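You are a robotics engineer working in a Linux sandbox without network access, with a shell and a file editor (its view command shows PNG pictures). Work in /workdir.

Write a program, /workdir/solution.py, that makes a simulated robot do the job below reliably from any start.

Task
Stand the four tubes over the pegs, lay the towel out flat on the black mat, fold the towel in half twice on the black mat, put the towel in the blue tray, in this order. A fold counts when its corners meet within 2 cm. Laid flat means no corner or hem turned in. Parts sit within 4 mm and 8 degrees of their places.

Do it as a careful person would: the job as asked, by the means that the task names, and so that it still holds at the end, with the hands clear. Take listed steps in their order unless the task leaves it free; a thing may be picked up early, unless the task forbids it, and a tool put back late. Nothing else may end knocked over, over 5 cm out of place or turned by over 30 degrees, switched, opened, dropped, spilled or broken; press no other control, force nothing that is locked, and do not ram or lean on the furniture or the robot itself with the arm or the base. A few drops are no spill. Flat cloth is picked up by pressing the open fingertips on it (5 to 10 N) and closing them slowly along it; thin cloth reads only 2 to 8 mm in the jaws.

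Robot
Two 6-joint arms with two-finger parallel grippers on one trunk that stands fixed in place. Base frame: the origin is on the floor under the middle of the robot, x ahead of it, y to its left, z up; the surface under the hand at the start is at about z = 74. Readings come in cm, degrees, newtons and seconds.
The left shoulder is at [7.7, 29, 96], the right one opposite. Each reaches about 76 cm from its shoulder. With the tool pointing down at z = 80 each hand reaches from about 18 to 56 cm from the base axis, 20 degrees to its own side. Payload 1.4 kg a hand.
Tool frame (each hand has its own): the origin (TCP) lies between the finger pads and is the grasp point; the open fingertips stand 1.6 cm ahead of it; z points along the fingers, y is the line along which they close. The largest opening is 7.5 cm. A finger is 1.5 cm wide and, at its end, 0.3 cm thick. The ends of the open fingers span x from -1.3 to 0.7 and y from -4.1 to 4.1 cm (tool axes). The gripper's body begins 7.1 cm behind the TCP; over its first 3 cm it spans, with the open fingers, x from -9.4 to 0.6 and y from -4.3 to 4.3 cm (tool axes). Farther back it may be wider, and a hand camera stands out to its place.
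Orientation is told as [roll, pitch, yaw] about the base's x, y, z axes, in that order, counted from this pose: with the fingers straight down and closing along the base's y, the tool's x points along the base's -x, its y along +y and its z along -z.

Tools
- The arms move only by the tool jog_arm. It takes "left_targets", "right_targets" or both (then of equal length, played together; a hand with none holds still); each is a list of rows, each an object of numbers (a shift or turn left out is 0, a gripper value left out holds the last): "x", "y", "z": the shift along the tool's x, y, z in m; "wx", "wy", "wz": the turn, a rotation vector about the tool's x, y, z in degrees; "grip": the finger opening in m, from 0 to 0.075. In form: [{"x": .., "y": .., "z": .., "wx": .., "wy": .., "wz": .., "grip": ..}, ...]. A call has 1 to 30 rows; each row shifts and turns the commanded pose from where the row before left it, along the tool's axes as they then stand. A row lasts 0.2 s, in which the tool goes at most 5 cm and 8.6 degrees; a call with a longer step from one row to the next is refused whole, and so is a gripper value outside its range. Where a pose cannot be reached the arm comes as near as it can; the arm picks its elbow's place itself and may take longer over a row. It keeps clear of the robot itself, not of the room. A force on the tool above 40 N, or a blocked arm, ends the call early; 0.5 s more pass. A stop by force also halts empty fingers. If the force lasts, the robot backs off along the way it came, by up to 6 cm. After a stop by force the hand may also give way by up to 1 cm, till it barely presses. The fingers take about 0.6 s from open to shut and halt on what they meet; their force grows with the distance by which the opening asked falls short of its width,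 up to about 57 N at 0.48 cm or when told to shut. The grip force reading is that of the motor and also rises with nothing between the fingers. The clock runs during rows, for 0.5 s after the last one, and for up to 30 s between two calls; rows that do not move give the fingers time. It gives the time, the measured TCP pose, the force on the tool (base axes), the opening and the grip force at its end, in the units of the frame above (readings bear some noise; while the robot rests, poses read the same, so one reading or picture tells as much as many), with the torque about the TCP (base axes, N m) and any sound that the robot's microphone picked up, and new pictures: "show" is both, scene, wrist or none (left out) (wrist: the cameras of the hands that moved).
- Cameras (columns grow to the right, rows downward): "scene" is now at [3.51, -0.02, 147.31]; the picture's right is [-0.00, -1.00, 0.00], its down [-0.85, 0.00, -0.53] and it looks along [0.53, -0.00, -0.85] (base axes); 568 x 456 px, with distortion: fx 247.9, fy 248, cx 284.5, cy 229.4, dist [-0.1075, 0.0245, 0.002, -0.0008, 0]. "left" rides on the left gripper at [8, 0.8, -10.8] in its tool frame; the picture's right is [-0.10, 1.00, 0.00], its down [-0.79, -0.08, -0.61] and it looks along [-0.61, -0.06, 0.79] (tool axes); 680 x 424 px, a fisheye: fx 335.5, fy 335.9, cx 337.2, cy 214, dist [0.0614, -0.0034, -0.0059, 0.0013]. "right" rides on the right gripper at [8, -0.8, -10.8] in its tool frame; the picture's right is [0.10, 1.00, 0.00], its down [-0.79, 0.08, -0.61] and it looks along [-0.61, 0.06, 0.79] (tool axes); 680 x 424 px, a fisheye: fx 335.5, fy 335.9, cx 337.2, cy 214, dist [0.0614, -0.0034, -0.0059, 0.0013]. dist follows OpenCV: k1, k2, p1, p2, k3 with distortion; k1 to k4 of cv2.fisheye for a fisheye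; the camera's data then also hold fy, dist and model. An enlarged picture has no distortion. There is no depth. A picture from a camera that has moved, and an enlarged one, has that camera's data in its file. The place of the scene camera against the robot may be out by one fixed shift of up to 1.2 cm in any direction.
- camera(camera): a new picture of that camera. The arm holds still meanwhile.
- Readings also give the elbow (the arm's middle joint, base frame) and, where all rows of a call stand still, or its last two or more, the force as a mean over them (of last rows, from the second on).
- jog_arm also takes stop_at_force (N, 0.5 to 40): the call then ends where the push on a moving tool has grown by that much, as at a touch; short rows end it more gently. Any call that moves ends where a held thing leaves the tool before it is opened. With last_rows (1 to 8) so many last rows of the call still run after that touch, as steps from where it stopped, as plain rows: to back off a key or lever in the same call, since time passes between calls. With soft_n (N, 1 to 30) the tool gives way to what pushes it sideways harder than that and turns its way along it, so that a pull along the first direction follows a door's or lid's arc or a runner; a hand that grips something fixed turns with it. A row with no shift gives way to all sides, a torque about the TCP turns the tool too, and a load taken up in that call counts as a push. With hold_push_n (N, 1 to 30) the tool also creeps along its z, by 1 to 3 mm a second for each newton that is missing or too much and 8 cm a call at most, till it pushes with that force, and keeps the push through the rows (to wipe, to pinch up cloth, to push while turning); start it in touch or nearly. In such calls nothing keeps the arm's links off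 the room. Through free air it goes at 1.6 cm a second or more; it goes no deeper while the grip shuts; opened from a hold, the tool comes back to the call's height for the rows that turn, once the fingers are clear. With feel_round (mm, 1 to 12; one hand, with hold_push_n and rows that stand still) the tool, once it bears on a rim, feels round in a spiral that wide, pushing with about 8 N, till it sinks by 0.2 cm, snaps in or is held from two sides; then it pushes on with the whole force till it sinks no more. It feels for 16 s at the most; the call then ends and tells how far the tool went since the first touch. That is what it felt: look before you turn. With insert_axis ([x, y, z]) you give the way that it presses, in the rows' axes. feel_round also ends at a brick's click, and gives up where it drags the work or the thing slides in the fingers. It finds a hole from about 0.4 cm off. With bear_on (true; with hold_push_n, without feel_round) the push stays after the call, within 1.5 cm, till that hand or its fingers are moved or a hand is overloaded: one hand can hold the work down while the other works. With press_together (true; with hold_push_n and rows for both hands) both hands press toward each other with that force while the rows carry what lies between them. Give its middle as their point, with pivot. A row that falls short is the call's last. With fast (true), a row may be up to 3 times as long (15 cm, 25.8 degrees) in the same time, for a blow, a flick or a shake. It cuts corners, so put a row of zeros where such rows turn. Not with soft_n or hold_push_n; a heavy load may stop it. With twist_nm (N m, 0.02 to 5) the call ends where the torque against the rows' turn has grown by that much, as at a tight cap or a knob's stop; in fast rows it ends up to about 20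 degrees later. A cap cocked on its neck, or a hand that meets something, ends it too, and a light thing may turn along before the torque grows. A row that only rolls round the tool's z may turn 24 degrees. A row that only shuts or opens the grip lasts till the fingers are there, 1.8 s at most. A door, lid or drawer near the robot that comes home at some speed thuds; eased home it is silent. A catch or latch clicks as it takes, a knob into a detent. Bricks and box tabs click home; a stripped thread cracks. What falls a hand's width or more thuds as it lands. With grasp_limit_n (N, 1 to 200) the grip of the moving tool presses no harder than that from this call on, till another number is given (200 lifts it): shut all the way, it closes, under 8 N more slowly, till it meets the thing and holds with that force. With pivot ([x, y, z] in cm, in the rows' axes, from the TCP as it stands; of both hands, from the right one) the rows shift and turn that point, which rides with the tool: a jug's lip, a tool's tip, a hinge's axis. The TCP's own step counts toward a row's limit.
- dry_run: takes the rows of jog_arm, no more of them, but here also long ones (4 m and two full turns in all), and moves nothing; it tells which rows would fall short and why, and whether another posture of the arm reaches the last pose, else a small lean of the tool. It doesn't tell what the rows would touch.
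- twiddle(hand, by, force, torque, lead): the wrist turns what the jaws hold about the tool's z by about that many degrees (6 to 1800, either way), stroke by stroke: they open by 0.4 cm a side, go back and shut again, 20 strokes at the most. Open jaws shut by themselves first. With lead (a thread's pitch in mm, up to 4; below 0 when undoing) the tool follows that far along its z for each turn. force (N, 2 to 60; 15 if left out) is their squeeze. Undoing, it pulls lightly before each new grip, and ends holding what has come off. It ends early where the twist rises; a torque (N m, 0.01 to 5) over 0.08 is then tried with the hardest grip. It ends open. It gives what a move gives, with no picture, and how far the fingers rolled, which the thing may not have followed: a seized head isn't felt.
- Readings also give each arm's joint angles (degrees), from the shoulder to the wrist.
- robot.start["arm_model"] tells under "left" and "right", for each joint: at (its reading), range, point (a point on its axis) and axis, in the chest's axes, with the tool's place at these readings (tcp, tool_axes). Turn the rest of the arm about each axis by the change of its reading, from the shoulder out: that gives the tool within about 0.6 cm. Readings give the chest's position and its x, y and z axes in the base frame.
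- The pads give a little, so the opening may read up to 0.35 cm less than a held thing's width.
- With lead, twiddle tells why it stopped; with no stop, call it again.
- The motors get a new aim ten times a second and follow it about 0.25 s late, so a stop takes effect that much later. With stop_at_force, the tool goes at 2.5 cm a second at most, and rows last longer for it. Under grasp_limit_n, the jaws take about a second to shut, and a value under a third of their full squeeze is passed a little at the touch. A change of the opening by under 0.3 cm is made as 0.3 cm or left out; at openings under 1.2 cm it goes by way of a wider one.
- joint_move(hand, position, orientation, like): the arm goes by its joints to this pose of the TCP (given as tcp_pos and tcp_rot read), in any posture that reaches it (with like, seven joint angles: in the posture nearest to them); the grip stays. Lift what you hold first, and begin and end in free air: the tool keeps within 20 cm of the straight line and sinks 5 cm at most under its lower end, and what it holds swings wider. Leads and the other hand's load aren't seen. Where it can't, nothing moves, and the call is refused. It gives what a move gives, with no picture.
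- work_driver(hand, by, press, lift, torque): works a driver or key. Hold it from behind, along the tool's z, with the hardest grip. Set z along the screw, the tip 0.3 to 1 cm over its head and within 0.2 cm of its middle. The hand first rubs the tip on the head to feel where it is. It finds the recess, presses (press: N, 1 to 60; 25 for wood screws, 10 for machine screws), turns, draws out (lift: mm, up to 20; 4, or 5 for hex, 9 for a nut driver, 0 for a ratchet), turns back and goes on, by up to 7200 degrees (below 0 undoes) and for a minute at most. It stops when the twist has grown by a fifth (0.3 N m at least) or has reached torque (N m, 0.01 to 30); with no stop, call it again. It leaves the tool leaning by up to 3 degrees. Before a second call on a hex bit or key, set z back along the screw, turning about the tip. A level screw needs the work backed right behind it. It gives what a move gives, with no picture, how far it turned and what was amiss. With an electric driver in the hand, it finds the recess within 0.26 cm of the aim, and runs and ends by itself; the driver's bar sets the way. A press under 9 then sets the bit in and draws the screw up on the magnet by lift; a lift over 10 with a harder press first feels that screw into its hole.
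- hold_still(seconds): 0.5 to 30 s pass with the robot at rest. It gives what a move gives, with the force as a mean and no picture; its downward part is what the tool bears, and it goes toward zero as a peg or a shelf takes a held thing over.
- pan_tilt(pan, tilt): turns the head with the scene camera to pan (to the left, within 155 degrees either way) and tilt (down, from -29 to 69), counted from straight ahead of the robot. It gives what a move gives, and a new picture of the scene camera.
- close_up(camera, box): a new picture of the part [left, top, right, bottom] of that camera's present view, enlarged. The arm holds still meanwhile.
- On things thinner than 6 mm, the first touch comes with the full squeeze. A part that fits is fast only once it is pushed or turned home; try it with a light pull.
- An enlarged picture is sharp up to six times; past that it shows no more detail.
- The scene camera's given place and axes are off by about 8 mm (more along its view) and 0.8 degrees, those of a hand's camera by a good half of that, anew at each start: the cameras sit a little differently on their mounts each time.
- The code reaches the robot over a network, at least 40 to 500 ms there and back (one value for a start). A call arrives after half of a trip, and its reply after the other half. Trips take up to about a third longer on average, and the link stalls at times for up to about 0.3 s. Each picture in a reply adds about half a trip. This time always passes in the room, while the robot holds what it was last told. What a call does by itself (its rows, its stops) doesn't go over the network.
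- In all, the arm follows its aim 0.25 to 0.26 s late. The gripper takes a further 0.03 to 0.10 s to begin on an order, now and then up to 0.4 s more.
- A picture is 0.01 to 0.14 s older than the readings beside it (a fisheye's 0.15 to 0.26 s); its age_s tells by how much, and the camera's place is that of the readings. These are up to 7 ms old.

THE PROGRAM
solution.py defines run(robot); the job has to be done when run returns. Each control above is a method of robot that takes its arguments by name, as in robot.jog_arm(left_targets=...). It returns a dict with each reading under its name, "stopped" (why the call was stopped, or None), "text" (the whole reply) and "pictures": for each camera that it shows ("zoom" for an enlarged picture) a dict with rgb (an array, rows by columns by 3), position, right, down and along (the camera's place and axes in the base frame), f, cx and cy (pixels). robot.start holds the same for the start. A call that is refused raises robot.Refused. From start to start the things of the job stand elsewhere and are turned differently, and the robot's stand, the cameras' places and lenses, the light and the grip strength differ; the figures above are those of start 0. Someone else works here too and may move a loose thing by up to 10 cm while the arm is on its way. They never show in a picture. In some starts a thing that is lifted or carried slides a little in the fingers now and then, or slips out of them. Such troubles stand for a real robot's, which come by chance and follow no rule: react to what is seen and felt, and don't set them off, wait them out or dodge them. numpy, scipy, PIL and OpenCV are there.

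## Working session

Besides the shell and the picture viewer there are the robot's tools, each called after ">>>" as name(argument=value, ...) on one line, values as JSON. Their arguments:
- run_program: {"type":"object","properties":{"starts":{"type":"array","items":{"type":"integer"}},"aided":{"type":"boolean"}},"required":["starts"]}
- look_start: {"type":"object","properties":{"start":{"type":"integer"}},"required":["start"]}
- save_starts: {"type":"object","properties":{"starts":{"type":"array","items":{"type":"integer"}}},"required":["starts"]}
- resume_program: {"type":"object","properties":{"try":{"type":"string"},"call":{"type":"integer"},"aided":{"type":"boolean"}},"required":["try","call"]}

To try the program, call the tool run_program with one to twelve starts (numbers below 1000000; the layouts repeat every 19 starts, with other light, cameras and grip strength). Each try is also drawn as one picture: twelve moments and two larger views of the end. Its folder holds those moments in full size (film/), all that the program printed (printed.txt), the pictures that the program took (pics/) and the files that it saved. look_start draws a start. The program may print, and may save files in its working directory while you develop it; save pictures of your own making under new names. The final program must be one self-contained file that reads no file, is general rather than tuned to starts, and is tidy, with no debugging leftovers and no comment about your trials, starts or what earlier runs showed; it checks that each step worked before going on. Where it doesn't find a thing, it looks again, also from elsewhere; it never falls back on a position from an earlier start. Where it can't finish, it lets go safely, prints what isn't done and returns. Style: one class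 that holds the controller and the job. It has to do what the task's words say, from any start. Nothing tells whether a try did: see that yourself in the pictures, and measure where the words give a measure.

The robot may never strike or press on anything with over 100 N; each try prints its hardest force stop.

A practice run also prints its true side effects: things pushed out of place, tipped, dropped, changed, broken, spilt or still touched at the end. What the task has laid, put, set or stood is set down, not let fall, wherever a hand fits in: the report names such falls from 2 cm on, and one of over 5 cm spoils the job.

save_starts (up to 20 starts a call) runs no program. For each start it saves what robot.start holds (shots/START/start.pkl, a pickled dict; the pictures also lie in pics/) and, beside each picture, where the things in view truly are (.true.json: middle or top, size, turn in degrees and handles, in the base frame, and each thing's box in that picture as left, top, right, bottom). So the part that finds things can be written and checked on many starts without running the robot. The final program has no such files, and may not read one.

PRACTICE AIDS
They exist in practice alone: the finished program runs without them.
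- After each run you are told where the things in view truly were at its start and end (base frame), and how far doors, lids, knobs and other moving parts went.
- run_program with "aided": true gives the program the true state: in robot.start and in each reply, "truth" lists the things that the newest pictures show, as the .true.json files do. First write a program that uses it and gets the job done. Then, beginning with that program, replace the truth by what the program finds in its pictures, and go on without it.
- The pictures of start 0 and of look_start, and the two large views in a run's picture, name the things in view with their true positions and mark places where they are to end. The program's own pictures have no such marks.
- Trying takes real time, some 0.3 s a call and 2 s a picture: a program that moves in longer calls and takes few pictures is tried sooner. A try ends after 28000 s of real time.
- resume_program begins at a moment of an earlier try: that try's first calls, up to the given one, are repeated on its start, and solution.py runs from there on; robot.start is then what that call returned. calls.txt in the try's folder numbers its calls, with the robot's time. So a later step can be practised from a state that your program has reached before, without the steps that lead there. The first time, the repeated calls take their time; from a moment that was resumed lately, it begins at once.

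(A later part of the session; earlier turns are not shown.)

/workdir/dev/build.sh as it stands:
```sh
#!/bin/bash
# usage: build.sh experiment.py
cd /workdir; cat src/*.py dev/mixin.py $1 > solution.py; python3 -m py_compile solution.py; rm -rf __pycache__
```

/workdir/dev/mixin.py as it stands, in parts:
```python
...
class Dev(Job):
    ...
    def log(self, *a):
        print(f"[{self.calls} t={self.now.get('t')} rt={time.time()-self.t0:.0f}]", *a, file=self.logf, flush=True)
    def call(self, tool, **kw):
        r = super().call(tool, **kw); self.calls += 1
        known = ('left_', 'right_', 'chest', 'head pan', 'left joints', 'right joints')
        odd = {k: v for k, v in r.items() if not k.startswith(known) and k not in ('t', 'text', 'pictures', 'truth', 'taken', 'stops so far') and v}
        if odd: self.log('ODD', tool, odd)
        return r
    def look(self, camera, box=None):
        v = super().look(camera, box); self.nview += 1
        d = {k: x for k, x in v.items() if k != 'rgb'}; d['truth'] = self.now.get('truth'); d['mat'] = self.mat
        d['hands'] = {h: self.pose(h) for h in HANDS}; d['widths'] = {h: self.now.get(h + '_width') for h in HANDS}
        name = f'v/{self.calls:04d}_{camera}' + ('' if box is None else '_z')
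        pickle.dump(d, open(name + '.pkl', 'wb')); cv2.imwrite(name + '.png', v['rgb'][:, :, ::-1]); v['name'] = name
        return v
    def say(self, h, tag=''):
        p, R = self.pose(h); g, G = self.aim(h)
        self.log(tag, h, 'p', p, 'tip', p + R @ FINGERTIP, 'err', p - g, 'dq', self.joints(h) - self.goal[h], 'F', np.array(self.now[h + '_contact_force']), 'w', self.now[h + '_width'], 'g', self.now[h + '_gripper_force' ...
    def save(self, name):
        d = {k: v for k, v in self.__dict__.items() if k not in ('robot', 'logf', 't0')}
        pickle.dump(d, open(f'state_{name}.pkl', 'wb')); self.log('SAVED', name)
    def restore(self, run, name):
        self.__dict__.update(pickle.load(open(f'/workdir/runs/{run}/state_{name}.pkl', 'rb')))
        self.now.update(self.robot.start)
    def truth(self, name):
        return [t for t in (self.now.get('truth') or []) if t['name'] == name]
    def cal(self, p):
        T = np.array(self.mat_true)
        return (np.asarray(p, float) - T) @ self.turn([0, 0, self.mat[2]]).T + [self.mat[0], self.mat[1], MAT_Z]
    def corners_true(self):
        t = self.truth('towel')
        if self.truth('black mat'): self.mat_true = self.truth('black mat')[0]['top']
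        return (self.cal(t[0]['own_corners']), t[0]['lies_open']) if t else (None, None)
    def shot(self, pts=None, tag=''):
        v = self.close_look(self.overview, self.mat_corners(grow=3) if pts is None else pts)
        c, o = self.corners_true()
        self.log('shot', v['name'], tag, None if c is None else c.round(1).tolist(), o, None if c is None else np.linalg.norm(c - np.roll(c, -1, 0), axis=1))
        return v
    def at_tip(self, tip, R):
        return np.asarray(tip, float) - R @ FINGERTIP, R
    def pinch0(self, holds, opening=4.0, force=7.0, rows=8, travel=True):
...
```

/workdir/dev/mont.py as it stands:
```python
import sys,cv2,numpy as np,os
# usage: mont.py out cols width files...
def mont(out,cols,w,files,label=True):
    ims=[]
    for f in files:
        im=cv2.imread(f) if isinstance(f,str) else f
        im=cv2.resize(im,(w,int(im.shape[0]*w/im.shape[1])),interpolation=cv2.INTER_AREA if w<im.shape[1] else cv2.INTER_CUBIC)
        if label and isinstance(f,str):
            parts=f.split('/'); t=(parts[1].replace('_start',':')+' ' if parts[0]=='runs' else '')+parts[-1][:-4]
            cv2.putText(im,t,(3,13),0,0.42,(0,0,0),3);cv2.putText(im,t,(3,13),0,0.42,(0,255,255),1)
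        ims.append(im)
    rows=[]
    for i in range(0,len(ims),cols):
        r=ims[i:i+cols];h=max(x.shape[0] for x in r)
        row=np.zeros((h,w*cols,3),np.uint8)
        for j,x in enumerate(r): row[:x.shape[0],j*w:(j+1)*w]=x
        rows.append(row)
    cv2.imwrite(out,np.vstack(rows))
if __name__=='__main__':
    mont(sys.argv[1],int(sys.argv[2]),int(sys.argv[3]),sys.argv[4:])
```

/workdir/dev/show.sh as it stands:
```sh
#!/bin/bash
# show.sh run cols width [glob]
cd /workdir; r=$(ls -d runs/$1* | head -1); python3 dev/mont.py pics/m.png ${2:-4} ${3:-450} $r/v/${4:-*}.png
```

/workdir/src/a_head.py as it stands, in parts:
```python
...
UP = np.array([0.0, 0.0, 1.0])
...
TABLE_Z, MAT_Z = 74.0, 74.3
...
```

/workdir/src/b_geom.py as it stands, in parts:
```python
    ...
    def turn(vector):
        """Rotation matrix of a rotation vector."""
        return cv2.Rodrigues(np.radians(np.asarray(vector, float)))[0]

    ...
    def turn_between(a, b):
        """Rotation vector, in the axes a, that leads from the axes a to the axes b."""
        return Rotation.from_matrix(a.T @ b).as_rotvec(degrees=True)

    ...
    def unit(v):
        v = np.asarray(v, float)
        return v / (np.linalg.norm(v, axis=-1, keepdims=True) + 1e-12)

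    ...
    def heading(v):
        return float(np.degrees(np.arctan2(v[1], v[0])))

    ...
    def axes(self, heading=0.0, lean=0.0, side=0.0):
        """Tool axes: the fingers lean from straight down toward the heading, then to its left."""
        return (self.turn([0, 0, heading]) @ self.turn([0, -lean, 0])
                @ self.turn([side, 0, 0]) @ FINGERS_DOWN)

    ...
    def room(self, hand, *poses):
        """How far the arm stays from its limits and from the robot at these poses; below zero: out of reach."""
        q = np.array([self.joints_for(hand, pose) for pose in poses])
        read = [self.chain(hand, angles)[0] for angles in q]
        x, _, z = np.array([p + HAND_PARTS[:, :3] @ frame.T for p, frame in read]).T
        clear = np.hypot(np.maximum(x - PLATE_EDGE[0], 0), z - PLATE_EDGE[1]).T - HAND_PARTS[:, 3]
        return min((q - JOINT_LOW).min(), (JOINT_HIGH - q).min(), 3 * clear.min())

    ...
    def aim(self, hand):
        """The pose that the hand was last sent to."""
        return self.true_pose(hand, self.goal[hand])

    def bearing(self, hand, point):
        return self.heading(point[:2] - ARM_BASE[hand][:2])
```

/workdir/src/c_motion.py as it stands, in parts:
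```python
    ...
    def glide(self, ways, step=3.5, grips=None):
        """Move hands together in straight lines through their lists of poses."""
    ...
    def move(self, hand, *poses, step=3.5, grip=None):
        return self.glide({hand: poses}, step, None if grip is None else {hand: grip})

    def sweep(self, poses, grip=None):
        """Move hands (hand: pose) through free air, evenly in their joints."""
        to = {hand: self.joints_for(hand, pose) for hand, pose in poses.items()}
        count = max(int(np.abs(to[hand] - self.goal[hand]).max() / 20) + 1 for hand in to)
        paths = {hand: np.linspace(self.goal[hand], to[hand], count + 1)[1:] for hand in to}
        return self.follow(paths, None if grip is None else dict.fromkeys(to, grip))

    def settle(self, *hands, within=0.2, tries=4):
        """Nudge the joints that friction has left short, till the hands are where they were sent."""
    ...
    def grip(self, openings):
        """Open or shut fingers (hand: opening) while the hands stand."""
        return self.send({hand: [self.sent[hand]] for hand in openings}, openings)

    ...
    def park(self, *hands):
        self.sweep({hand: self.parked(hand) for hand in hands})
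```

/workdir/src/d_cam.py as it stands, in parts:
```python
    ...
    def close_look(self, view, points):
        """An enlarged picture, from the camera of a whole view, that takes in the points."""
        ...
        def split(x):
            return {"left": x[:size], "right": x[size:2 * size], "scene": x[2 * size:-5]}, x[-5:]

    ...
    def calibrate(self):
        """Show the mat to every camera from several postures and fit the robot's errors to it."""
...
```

>>> resume_program(try="014_start1", call=88, aided=true)

```text
start 1: the program ran to its end; ended at 188 s after 25 calls; force stops 0; side effects: gc cloth is still touched; picture: runs/016_start1/film.png
truly, at the start (base frame, cm): peg drainer middle [68.2, -32.3, 76.5], turned -11.0 degrees; rinsed tube middle [46.2, -39.5, 77.3], turned 118.0 degrees; rinsed tube middle [52.4, -36.0, 77.3], turned 145.0 degrees; rinsed tube middle [30.0, -38.7, 77.3], turned -11.0 degrees; rinsed tube middle [38.3, -31.7, 77.3], turned 26.0 degrees; towel middle [61.9, 27.5, 75.9], its own corners [[57.2, 32.6, 77.2], [57.3, 18.4, 74.5], [70.6, 19.3, 74.5], [68.7, 36.3, 74.8]], 31% lying open; black mat top [43.0, -6.5, 74.3], turned -90.0 degrees; tray top [34.4, 28.4, 74.4], turned -92.0 degrees; blue tray middle [34.4, 28.4, 75.1], turned -92.0 degrees; low tub middle [62.4, 27.4, 76.0], turned -85.0 degrees
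truly, at the end (base frame, cm): peg drainer middle [68.2, -32.3, 76.5], turned -11.0 degrees; rinsed tube middle [46.2, -39.5, 77.3], turned 118.0 degrees; rinsed tube middle [52.4, -36.0, 77.3], turned 145.0 degrees; rinsed tube middle [30.0, -38.7, 77.3], turned -11.0 degrees; rinsed tube middle [38.3, -31.7, 77.3], turned 26.0 degrees; towel middle [45.3, -8.9, 100.6], its own corners [[41.9, -11.6, 114.9], [46.0, -11.5, 88.7], [47.9, -5.5, 98.8], [40.5, -10.1, 99.2]], 14% lying open; black mat top [43.0, -6.5, 74.3], turned -90.0 degrees; tray top [34.4, 28.4, 74.4], turned -92.0 degrees; low tub middle [62.4, 27.4, 76.0], turned -85.0 degrees; blue tray middle [34.4, 28.4, 75.1], turned -92.0 degrees
```

```bash
cd /workdir; cat runs/016_start1/log.txt | cut -c1-260; dev/show.sh 016 4 480
```

```text
[96 t=157.3 rt=28] shot v/0096_scene_z roll [[39.4, -10.2, 115.5], [45.5, -14.8, 87.7], [47.4, -9.8, 102.2], [40.0, -11.3, 97.0]] 0.12 [28.83 15.42  9.15 18.54]
[100 t=164.8 rt=44] shot v/0100_scene_z roll [[41.2, -12.9, 115.5], [44.8, -8.2, 87.4], [40.9, -4.7, 101.1], [39.6, -12.4, 98.8]] 0.13 [28.72 14.64  8.16 16.78]
[103 t=173.8 rt=60]  right p [ 41.02 -11.23 115.82] tip [ 42.09 -10.48 114.9 ] err [ 0.15 -0.01 -0.39] dq [-0.37  0.38  0.27 -0.12  0.58  0.33] F [1.7 1.9 1.8] w 0.19 g 54.7
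[105 t=173.8 rt=63] shot v/0105_scene_z updown [[40.3, -11.6, 114.4], [45.8, -9.9, 88.2], [45.2, -5.5, 101.9], [39.5, -10.7, 98.6]] 0.14 [26.82 14.43  8.46 15.85]
[107 t=179.4 rt=71]  right p [ 40.07 -10.88 115.53] tip [ 41.09 -10.12 114.57] err [-0.8   0.34 -0.69] dq [ 0.63 -0.02  0.37  1.58  0.58  0.53] F [-6.2 -2.1 -6.8] w 0.19 g 55.5
[109 t=179.4 rt=74] shot v/0109_scene_z side [[39.3, -11.3, 114.1], [43.6, -11.2, 87.8], [44.3, -6.2, 101.1], [38.0, -10.8, 98.3]] 0.14 [26.65 14.23  8.36 15.86]
[111 t=187.2 rt=86]  right p [ 41.29 -11.19 116.31] tip [ 42.36 -10.43 115.4 ] err [0.42 0.03 0.1 ] dq [-0.57  0.78 -0.83 -0.12  0.78  0.53] F [-1.3 -1.3 -1.6] w 0.19 g 54.8
[113 t=187.2 rt=88] shot v/0113_scene_z updown slow [[40.9, -11.6, 114.9], [45.4, -11.7, 88.7], [46.9, -5.5, 98.8], [39.7, -10.4, 99.2]] 0.14 [26.58 11.91  8.75 15.79]
[113 t=187.2 rt=88] SAVED shaken
```

View /workdir/pics/m.png

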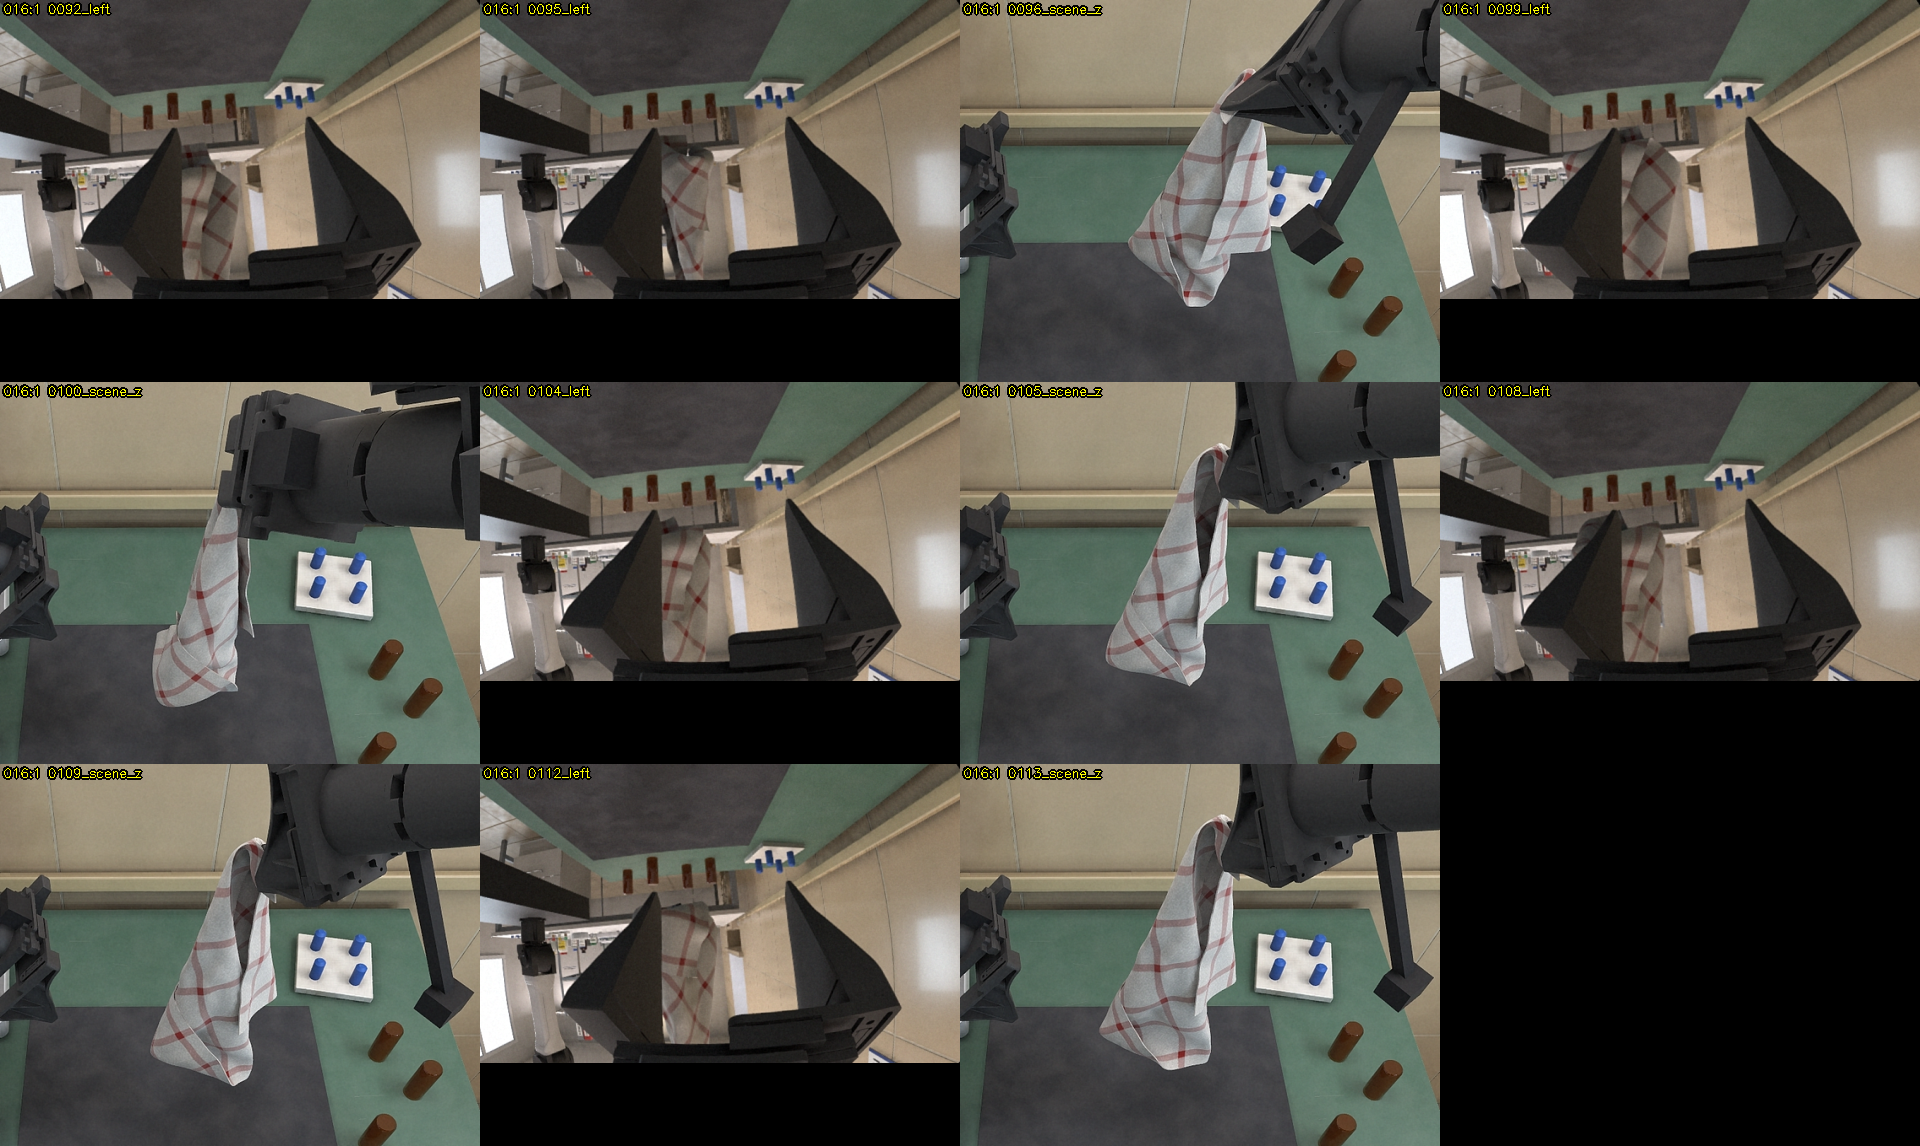

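```bash
cd /workdir; python3 - <<'E'
import cv2,sys
sys.path.insert(0,'dev')
from mont import mont
a=cv2.imread('runs/016_start1/v/0096_scene_z.png')[60:400,170:420]
b=cv2.imread('runs/016_start1/v/0113_scene_z.png')[50:390,130:380]
c=cv2.imread('runs/014_start1/v/0091_scene_z.png')[60:300,140:460]
mont('pics/m.png',3,650,[a,b,c])
E
```

```text
(no output)
```

View /workdir/pics/m.png

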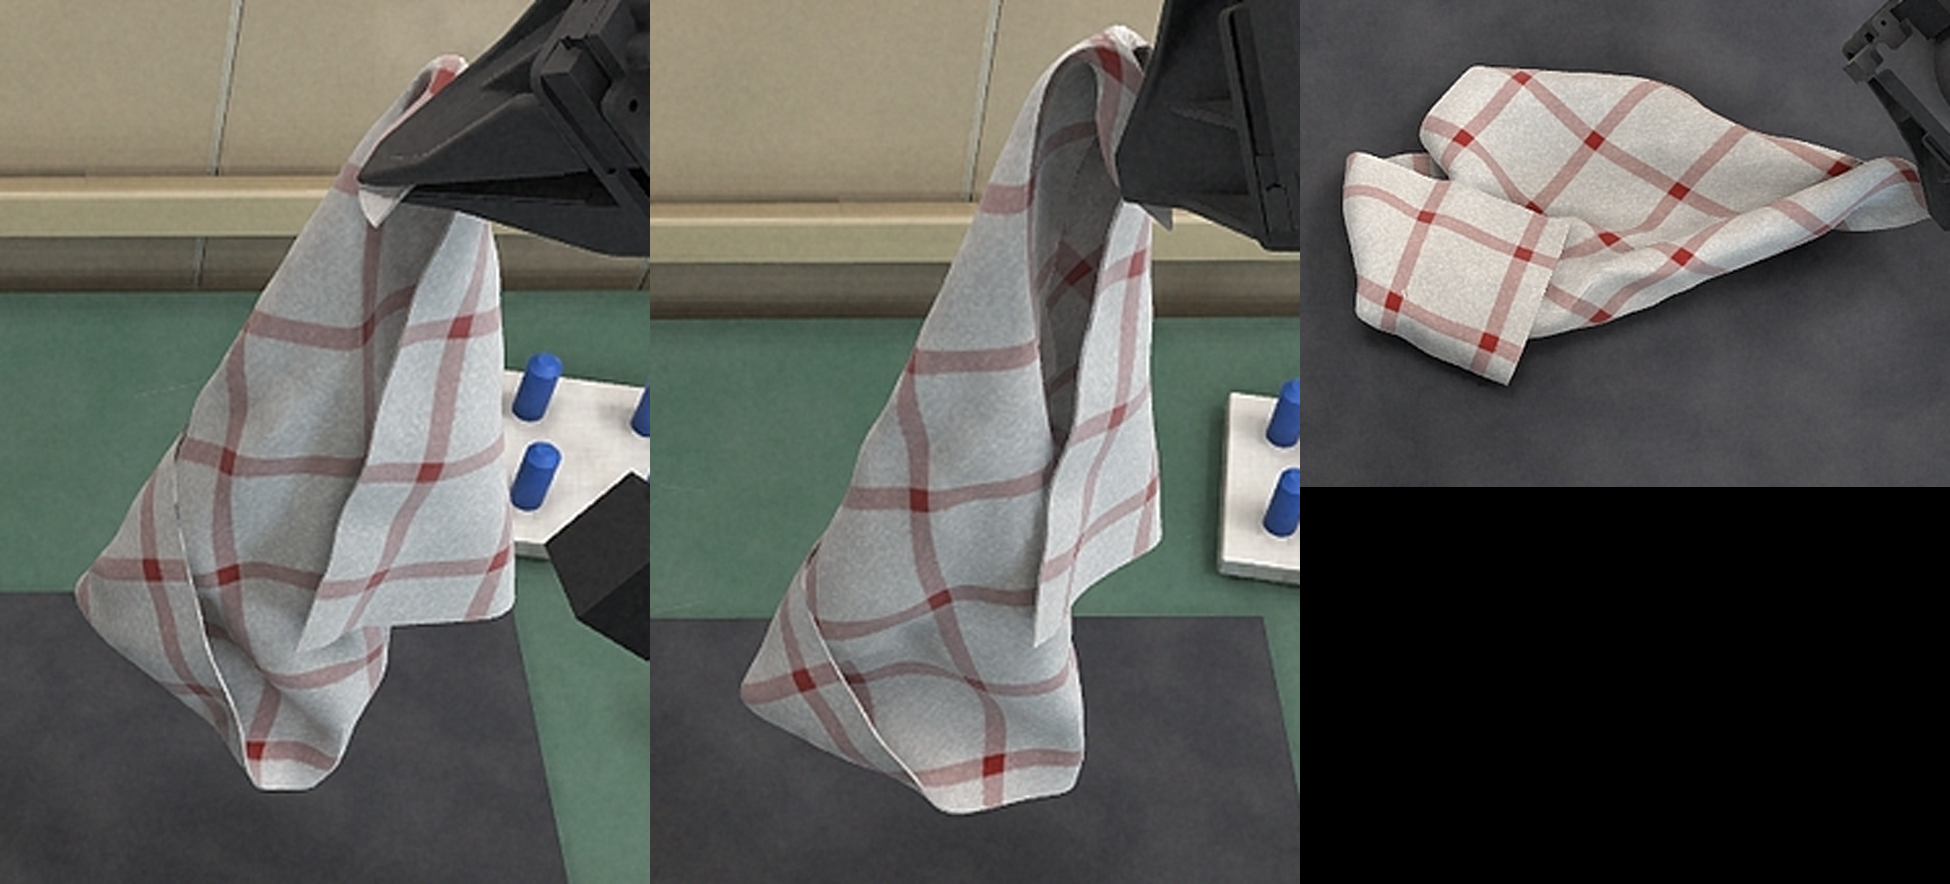

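```bash
cd /workdir; cat > dev/e9.py <<'E'
def box(p,r=7): return np.array(p)+np.array([[r,r,0],[-r,-r,0],[r,-r,0],[-r,r,0]])
def run(robot):
    j=Dev(robot); j.restore('014_start1','kite'); h='left'
    m=np.array([j.mat[0],j.mat[1],MAT_Z]); c=np.array([43,-1,75.])
    j.shot(box(c,7))
    for hd,d in ((-90,[0,8,9]),(-20,[-7,3,9]),(-140,[6,7,9])):
        p=(c+d,j.axes(hd,5)); j.log(j.room(h,p))
        j.sweep({h:p},grip=7.5); j.call('hold_still',seconds=.5); v=j.look(h); j.close_look(v,box(c,5))
    # take the flap's corner from the side
    t=np.array([43.3,-5.0,75.6]); R=j.axes(-70,10)
    j.sweep({h:j.at_tip(t+6*UP,R)},grip=3); j.move(h,j.at_tip(t,R),step=1.5); j.look(h); j.grip({h:0}); j.say(h)
    j.move(h,j.at_tip(t+6*UP,R),step=1.5); j.shot()
    for y in (4,10,15,19):
        j.glide({h:[j.at_tip(m+[0,y,25],j.axes(-60,30))],'right':[j.at_tip(m+[0,-17,25],j.axes(50,30))]},step=2.5); j.call('hold_still',seconds=.5); j.say(h); j.say('right')
        j.shot(m+np.array([[5,22,30],[5,-22,30],[-5,-22,0],[-5,22,0]]))
    j.save('diag')
E
dev/build.sh dev/e9.py
```

```text
(no output)
```

>>> resume_program(try="014_start1", call=92, aided=true)

```text
start 1: the program ran to its end; ended at 197 s after 31 calls; force stops 0; side effects: gc cloth is still touched; picture: runs/017_start1/film.png
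truly, at the start (base frame, cm): peg drainer middle [68.2, -32.3, 76.5], turned -11.0 degrees; rinsed tube middle [46.2, -39.5, 77.3], turned 118.0 degrees; rinsed tube middle [52.4, -36.0, 77.3], turned 145.0 degrees; rinsed tube middle [30.0, -38.7, 77.3], turned -11.0 degrees; rinsed tube middle [38.3, -31.7, 77.3], turned 26.0 degrees; towel middle [61.9, 27.5, 75.9], its own corners [[57.2, 32.6, 77.2], [57.3, 18.4, 74.5], [70.6, 19.3, 74.5], [68.7, 36.3, 74.8]], 31% lying open; black mat top [43.0, -6.5, 74.3], turned -90.0 degrees; tray top [34.4, 28.4, 74.4], turned -92.0 degrees; blue tray middle [34.4, 28.4, 75.1], turned -92.0 degrees; low tub middle [62.4, 27.4, 76.0], turned -85.0 degrees
truly, at the end (base frame, cm): peg drainer middle [68.2, -32.3, 76.5], turned -11.0 degrees; rinsed tube middle [46.2, -39.5, 77.3], turned 118.0 degrees; rinsed tube middle [52.4, -36.0, 77.3], turned 145.0 degrees; rinsed tube middle [30.0, -38.7, 77.3], turned -11.0 degrees; rinsed tube middle [38.3, -31.7, 77.3], turned 26.0 degrees; towel middle [44.3, -19.8, 84.7], its own corners [[41.2, -25.1, 100.0], [48.8, -15.4, 74.7], [43.6, -17.2, 85.5], [43.4, -23.2, 82.2]], 14% lying open; black mat top [43.0, -6.5, 74.3], turned -90.0 degrees; tray top [34.4, 28.4, 74.4], turned -92.0 degrees; blue tray middle [34.4, 28.4, 75.1], turned -92.0 degrees; low tub middle [62.4, 27.4, 76.0], turned -85.0 degrees
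```

```bash
cd /workdir; cat runs/017_start1/log.txt | cut -c1-260; dev/show.sh 017 4 480 '*_z'
```

```text
[93 t=151.2 rt=1] shot v/0093_scene_z  [[42.0, -24.9, 78.9], [48.6, 2.5, 74.4], [44.1, -6.3, 76.7], [48.2, -6.0, 74.4]] 0.35 [28.47 10.06  4.71 20.33]
[93 t=151.2 rt=1] 34.25781507348759
[97 t=157.0 rt=16] 34.875086272593016
[101 t=162.8 rt=27] 11.545025088481282
[109 t=179.2 rt=56]  left p [43.22 -4.93 77.22] tip [43.33 -5.2  75.65] err [ 0.02 -0.19  0.05] dq [-0.16 -0.1   0.09 -0.47  0.34 -1.23] F [-3.4  4.8  1.7] w 0.04 g 0.1
[111 t=181.3 rt=61] shot v/0111_scene_z  [[41.8, -24.9, 78.6], [48.7, 2.5, 74.4], [43.9, -6.3, 76.0], [48.3, -6.0, 74.4]] 0.35 [28.49 10.06  4.69 20.36]
[113 t=186.2 rt=69]  left p [ 41.41  -1.76 100.5 ] tip [41.8  -2.44 99.11] err [-0.14  0.02 -0.19] dq [-0.02  0.25 -0.1   0.39 -0.12 -0.32] F [ 7.4 -6.9  4.2] w 0.04 g 0.1
[113 t=186.2 rt=69]  right p [ 41.29 -23.97 100.89] tip [ 41.8  -23.35  99.5 ] err [-0.14  0.11  0.2 ] dq [ 0.09 -0.37  0.03  0.22  0.25 -0.19] F [-1.4  2.4 -3.9] w 0.19 g 54.6
[114 t=186.2 rt=70] shot v/0114_scene_z  [[40.2, -25.0, 99.9], [47.8, -15.4, 74.7], [42.5, -17.3, 85.3], [42.8, -23.7, 82.0]] 0.14 [27.98 11.99  7.21 18.13]
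[116 t=189.8 rt=74]  left p [ 41.64   4.18 100.62] tip [42.03  3.49 99.24] err [ 0.09 -0.05 -0.06] dq [ 0.04  0.34 -0.35  0.14 -0.12  0.28] F [ 7.5 -5.4  4.4] w 0.04 g 0.0
[116 t=189.8 rt=74]  right p [ 41.29 -24.03 100.95] tip [ 41.81 -23.41  99.57] err [-0.14  0.05  0.26] dq [-0.01 -0.47  0.03  0.22  0.25 -0.19] F [-1.1  1.  -3.2] w 0.19 g 55.2
[117 t=189.8 rt=75] shot v/0117_scene_z  [[40.2, -25.1, 99.9], [47.8, -15.4, 74.7], [42.5, -17.3, 85.4], [42.6, -23.3, 82.1]] 0.14 [28.02 12.08  6.85 18.05]
[119 t=193.4 rt=80]  left p [ 41.63   9.26 100.7 ] tip [42.03  8.56 99.31] err [0.09 0.03 0.01] dq [ 0.08  0.03 -0.03 -0.07 -0.04  0.41] F [ 6.3 -4.   3.1] w 0.04 g 0.0
[119 t=193.4 rt=80]  right p [ 41.33 -24.03 101.  ] tip [ 41.85 -23.41  99.62] err [-0.1   0.05  0.32] dq [-0.01 -0.47 -0.07  0.22  0.25 -0.19] F [-1.   0.2 -3.5] w 0.19 g 54.6
[120 t=193.4 rt=81] shot v/0120_scene_z  [[40.2, -25.1, 100.0], [47.8, -15.3, 74.7], [42.6, -17.2, 85.5], [42.2, -23.1, 82.2]] 0.14 [28.14 12.12  6.77 18.02]
[122 t=196.7 rt=85]  left p [ 41.66  13.34 100.58] tip [42.06 12.65 99.2 ] err [ 0.12  0.11 -0.1 ] dq [ 0.2   0.36 -0.28  0.21 -0.01  0.32] F [ 7.5 -2.2  2.9] w 0.04 g 0.0
[122 t=196.7 rt=85]  right p [ 41.36 -24.03 101.06] tip [ 41.89 -23.41  99.68] err [-0.07  0.05  0.37] dq [-0.01 -0.47 -0.17  0.22  0.25 -0.19] F [-0.2  1.  -3.3] w 0.19 g 54.5
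[123 t=196.7 rt=87] shot v/0123_scene_z  [[40.2, -25.1, 100.0], [47.8, -15.3, 74.7], [42.6, -17.2, 85.5], [42.4, -23.2, 82.2]] 0.14 [28.14 12.12  6.85 18.04]
[123 t=196.7 rt=87] SAVED diag
```

View /workdir/pics/m.png

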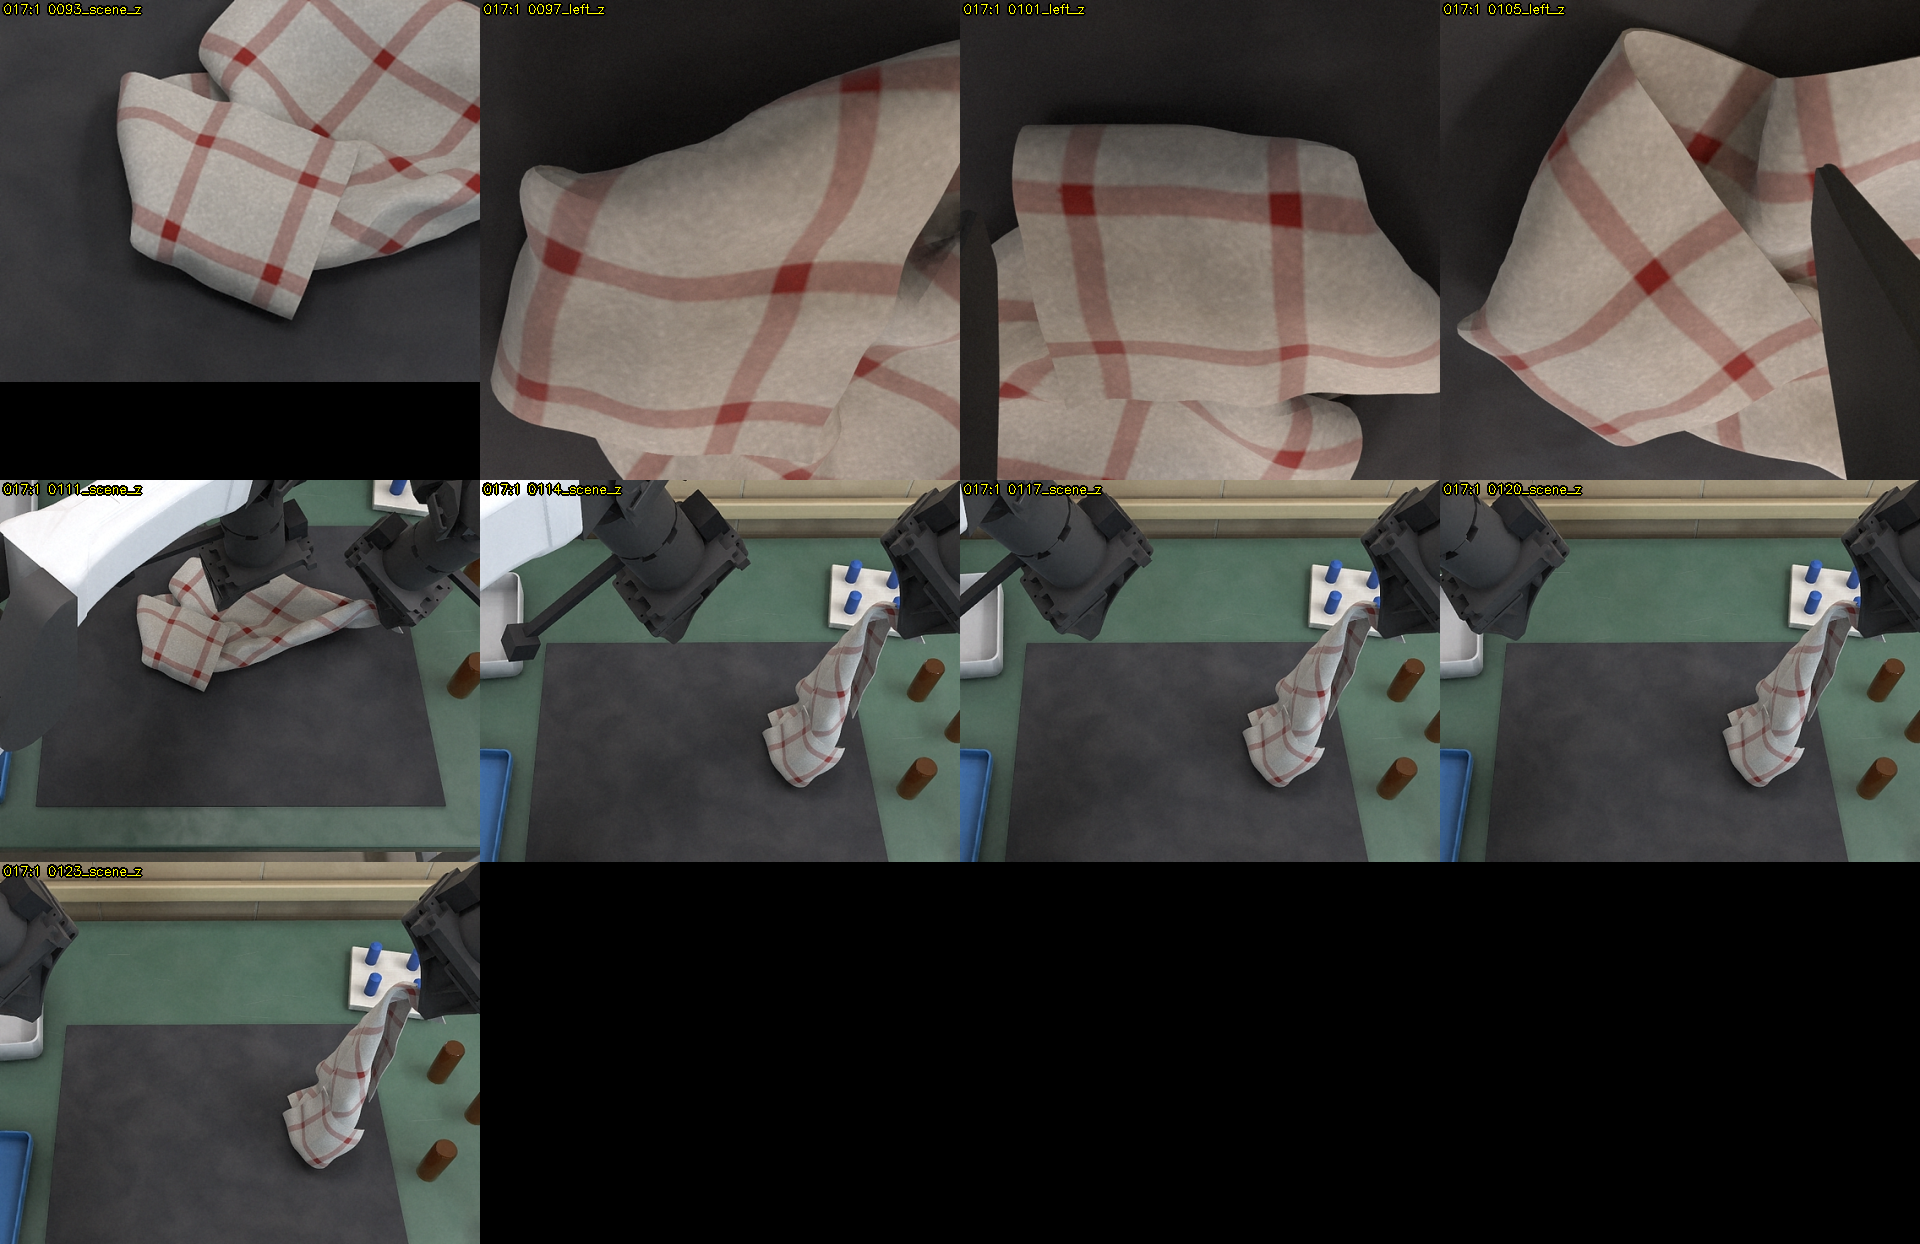

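```bash
cd /workdir; cat >> dev/mixin.py <<'E'
    def best_axes(self, hand, tips, headings=None, leans=(0, 10, 20, 30, 40, 50, 60, 70), need=8):
        tips = np.atleast_2d(tips); b = self.bearing(hand, tips[0])
        best = None
        for hd in (headings if headings is not None else b + np.array([0, -20, 20, -40, 40])):
            off = abs((hd - b + 180) % 360 - 180)
            for ln in leans:
                R = self.axes(hd, ln); r = self.room(hand, *[self.at_tip(t, R) for t in tips])
                s = 5 * min(r, need) - 0.3 * abs(ln) - 0.05 * off
                if best is None or s > best[0]: best = (s, R, r, hd, ln)
        return best[1]
    @property
    def no(self): return int(os.getcwd().split('start')[-1])
    def hang(self, h, tag=''):
        m = np.array([self.mat[0], self.mat[1], MAT_Z]); s = 1 if h == 'left' else -1
        t = np.array([43, m[1] + 0 * s, MAT_Z + 42]); p, R = self.aim(h)
        Rt = self.axes(-s * 35, 55)
        mid = (np.array([(p[0] + t[0]) / 2, p[1], 100]), R @ self.turn(self.turn_between(R, Rt) * 0.6))
        self.move(h, mid, self.at_tip(t, Rt)); self.call('hold_still', seconds=1); self.say(h, 'hang')
        self.shot(t + np.array([[6, 12, 4], [6, -12, 4], [-6, -12, -42], [-6, 12, -42]]), tag)
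        c, _ = self.corners_true()
        if c is not None: self.log('DIST', tag, np.linalg.norm(c - t, axis=1).round(1))
        return c
    def draglay(self, h, release=True):
        m = np.array([self.mat[0], self.mat[1], MAT_Z]); s = 1 if h == 'left' else -1
        x = min(m[0] + 2, 45); y = m[1]
        self.move(h, self.at_tip([x, y - s * 6, MAT_Z + 36], self.axes(-s * 40, 55)), self.at_tip([x, y - s * 2, MAT_Z + 18], self.axes(-s * 40, 30)), self.at_tip([x, y + s * 16, MAT_Z + 2], self.axes(-s * 40, 15)), step=3)
        if release:
            self.grip({h: 4}); self.move(h, self.at_tip([x, y + s * 19, MAT_Z + 12], self.axes(-s * 40, 15))); self.park(h)
E
cat > dev/e10.py <<'E'
def box(p,r=7): return np.array(p)+np.array([[r,r,0],[-r,-r,0],[r,-r,0],[-r,r,0]])
def run(robot):
    j=Dev(robot); j.calibrate(); j.look('scene'); c,_=j.corners_true(); j.save('cal')
    h='left'; mid=j.cal(j.truth('towel')[0]['centre']); k=j.no-20
    t=mid+[-0.3,0,0]; t[2]=75.6; op,shut=5,0
    if k==1: shut=0.5
    if k==2: shut=0.25
    if k==3: t=c[0]+0.12*(mid-c[0])-[0,0,1.2]; op=3.5
    if k==4: t=c[3]+0.25*(mid-c[3]); t[2]=74.7; op=3.5
    if k==5: t[2]=77.2; op=2.5
    if k==6: t[2]=77.2; op=2.5; shut=0.25
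    if k==7: t=c[1]+0.25*(mid-c[1]); t[2]=74.7; op=3.5
    if k==8: t=mid+[3,-3,0]; t[2]=76.2; op=3
    if k==9: t=mid+[-3,3,0]; t[2]=76.2; op=3
    if k==10: shut=0.8
    if k==11: t=mid+[-3,-4,0]; t[2]=76.2; op=3
    R=j.best_axes(h,[t,t+10*UP]); j.shot(box(mid,11))
    j.sweep({h:j.at_tip(t+9*UP,R)},grip=op); j.move(h,j.at_tip(t+3*UP,R),step=2); j.settle(h); j.look(h); j.move(h,j.at_tip(t,R),step=1.5); j.say(h,'down')
    j.grip({h:shut}); j.say(h,'shut'); j.move(h,j.at_tip(t+10*UP,R)); j.look(h)
    c=j.hang(h,'first'); j.save('hang1')
    if c[:,2].max()<82: return
    low=c[:,2].argmin(); j.draglay(h); j.shot(); j.save('heap'); c,_=j.corners_true()
    h='right'; mid=j.cal(j.truth('towel')[0]['centre']); d=j.unit((mid-c[low])*[1,1,0]); t=c[low]+2*d; t[2]=MAT_Z
    R=j.best_axes(h,[t,t+10*UP],[j.heading(d)+a for a in (0,180,-30,30)],(0,10,20,30,40))
    j.pinch0({h:(t,R)}); j.move(h,j.at_tip(t+8*UP,R)); j.log('low',low); j.hang(h,'second'); j.save('hang2')
    j.draglay(h,False); j.shot(); j.save('kite')
E
dev/build.sh dev/e10.py
```

```text
(no output)
```

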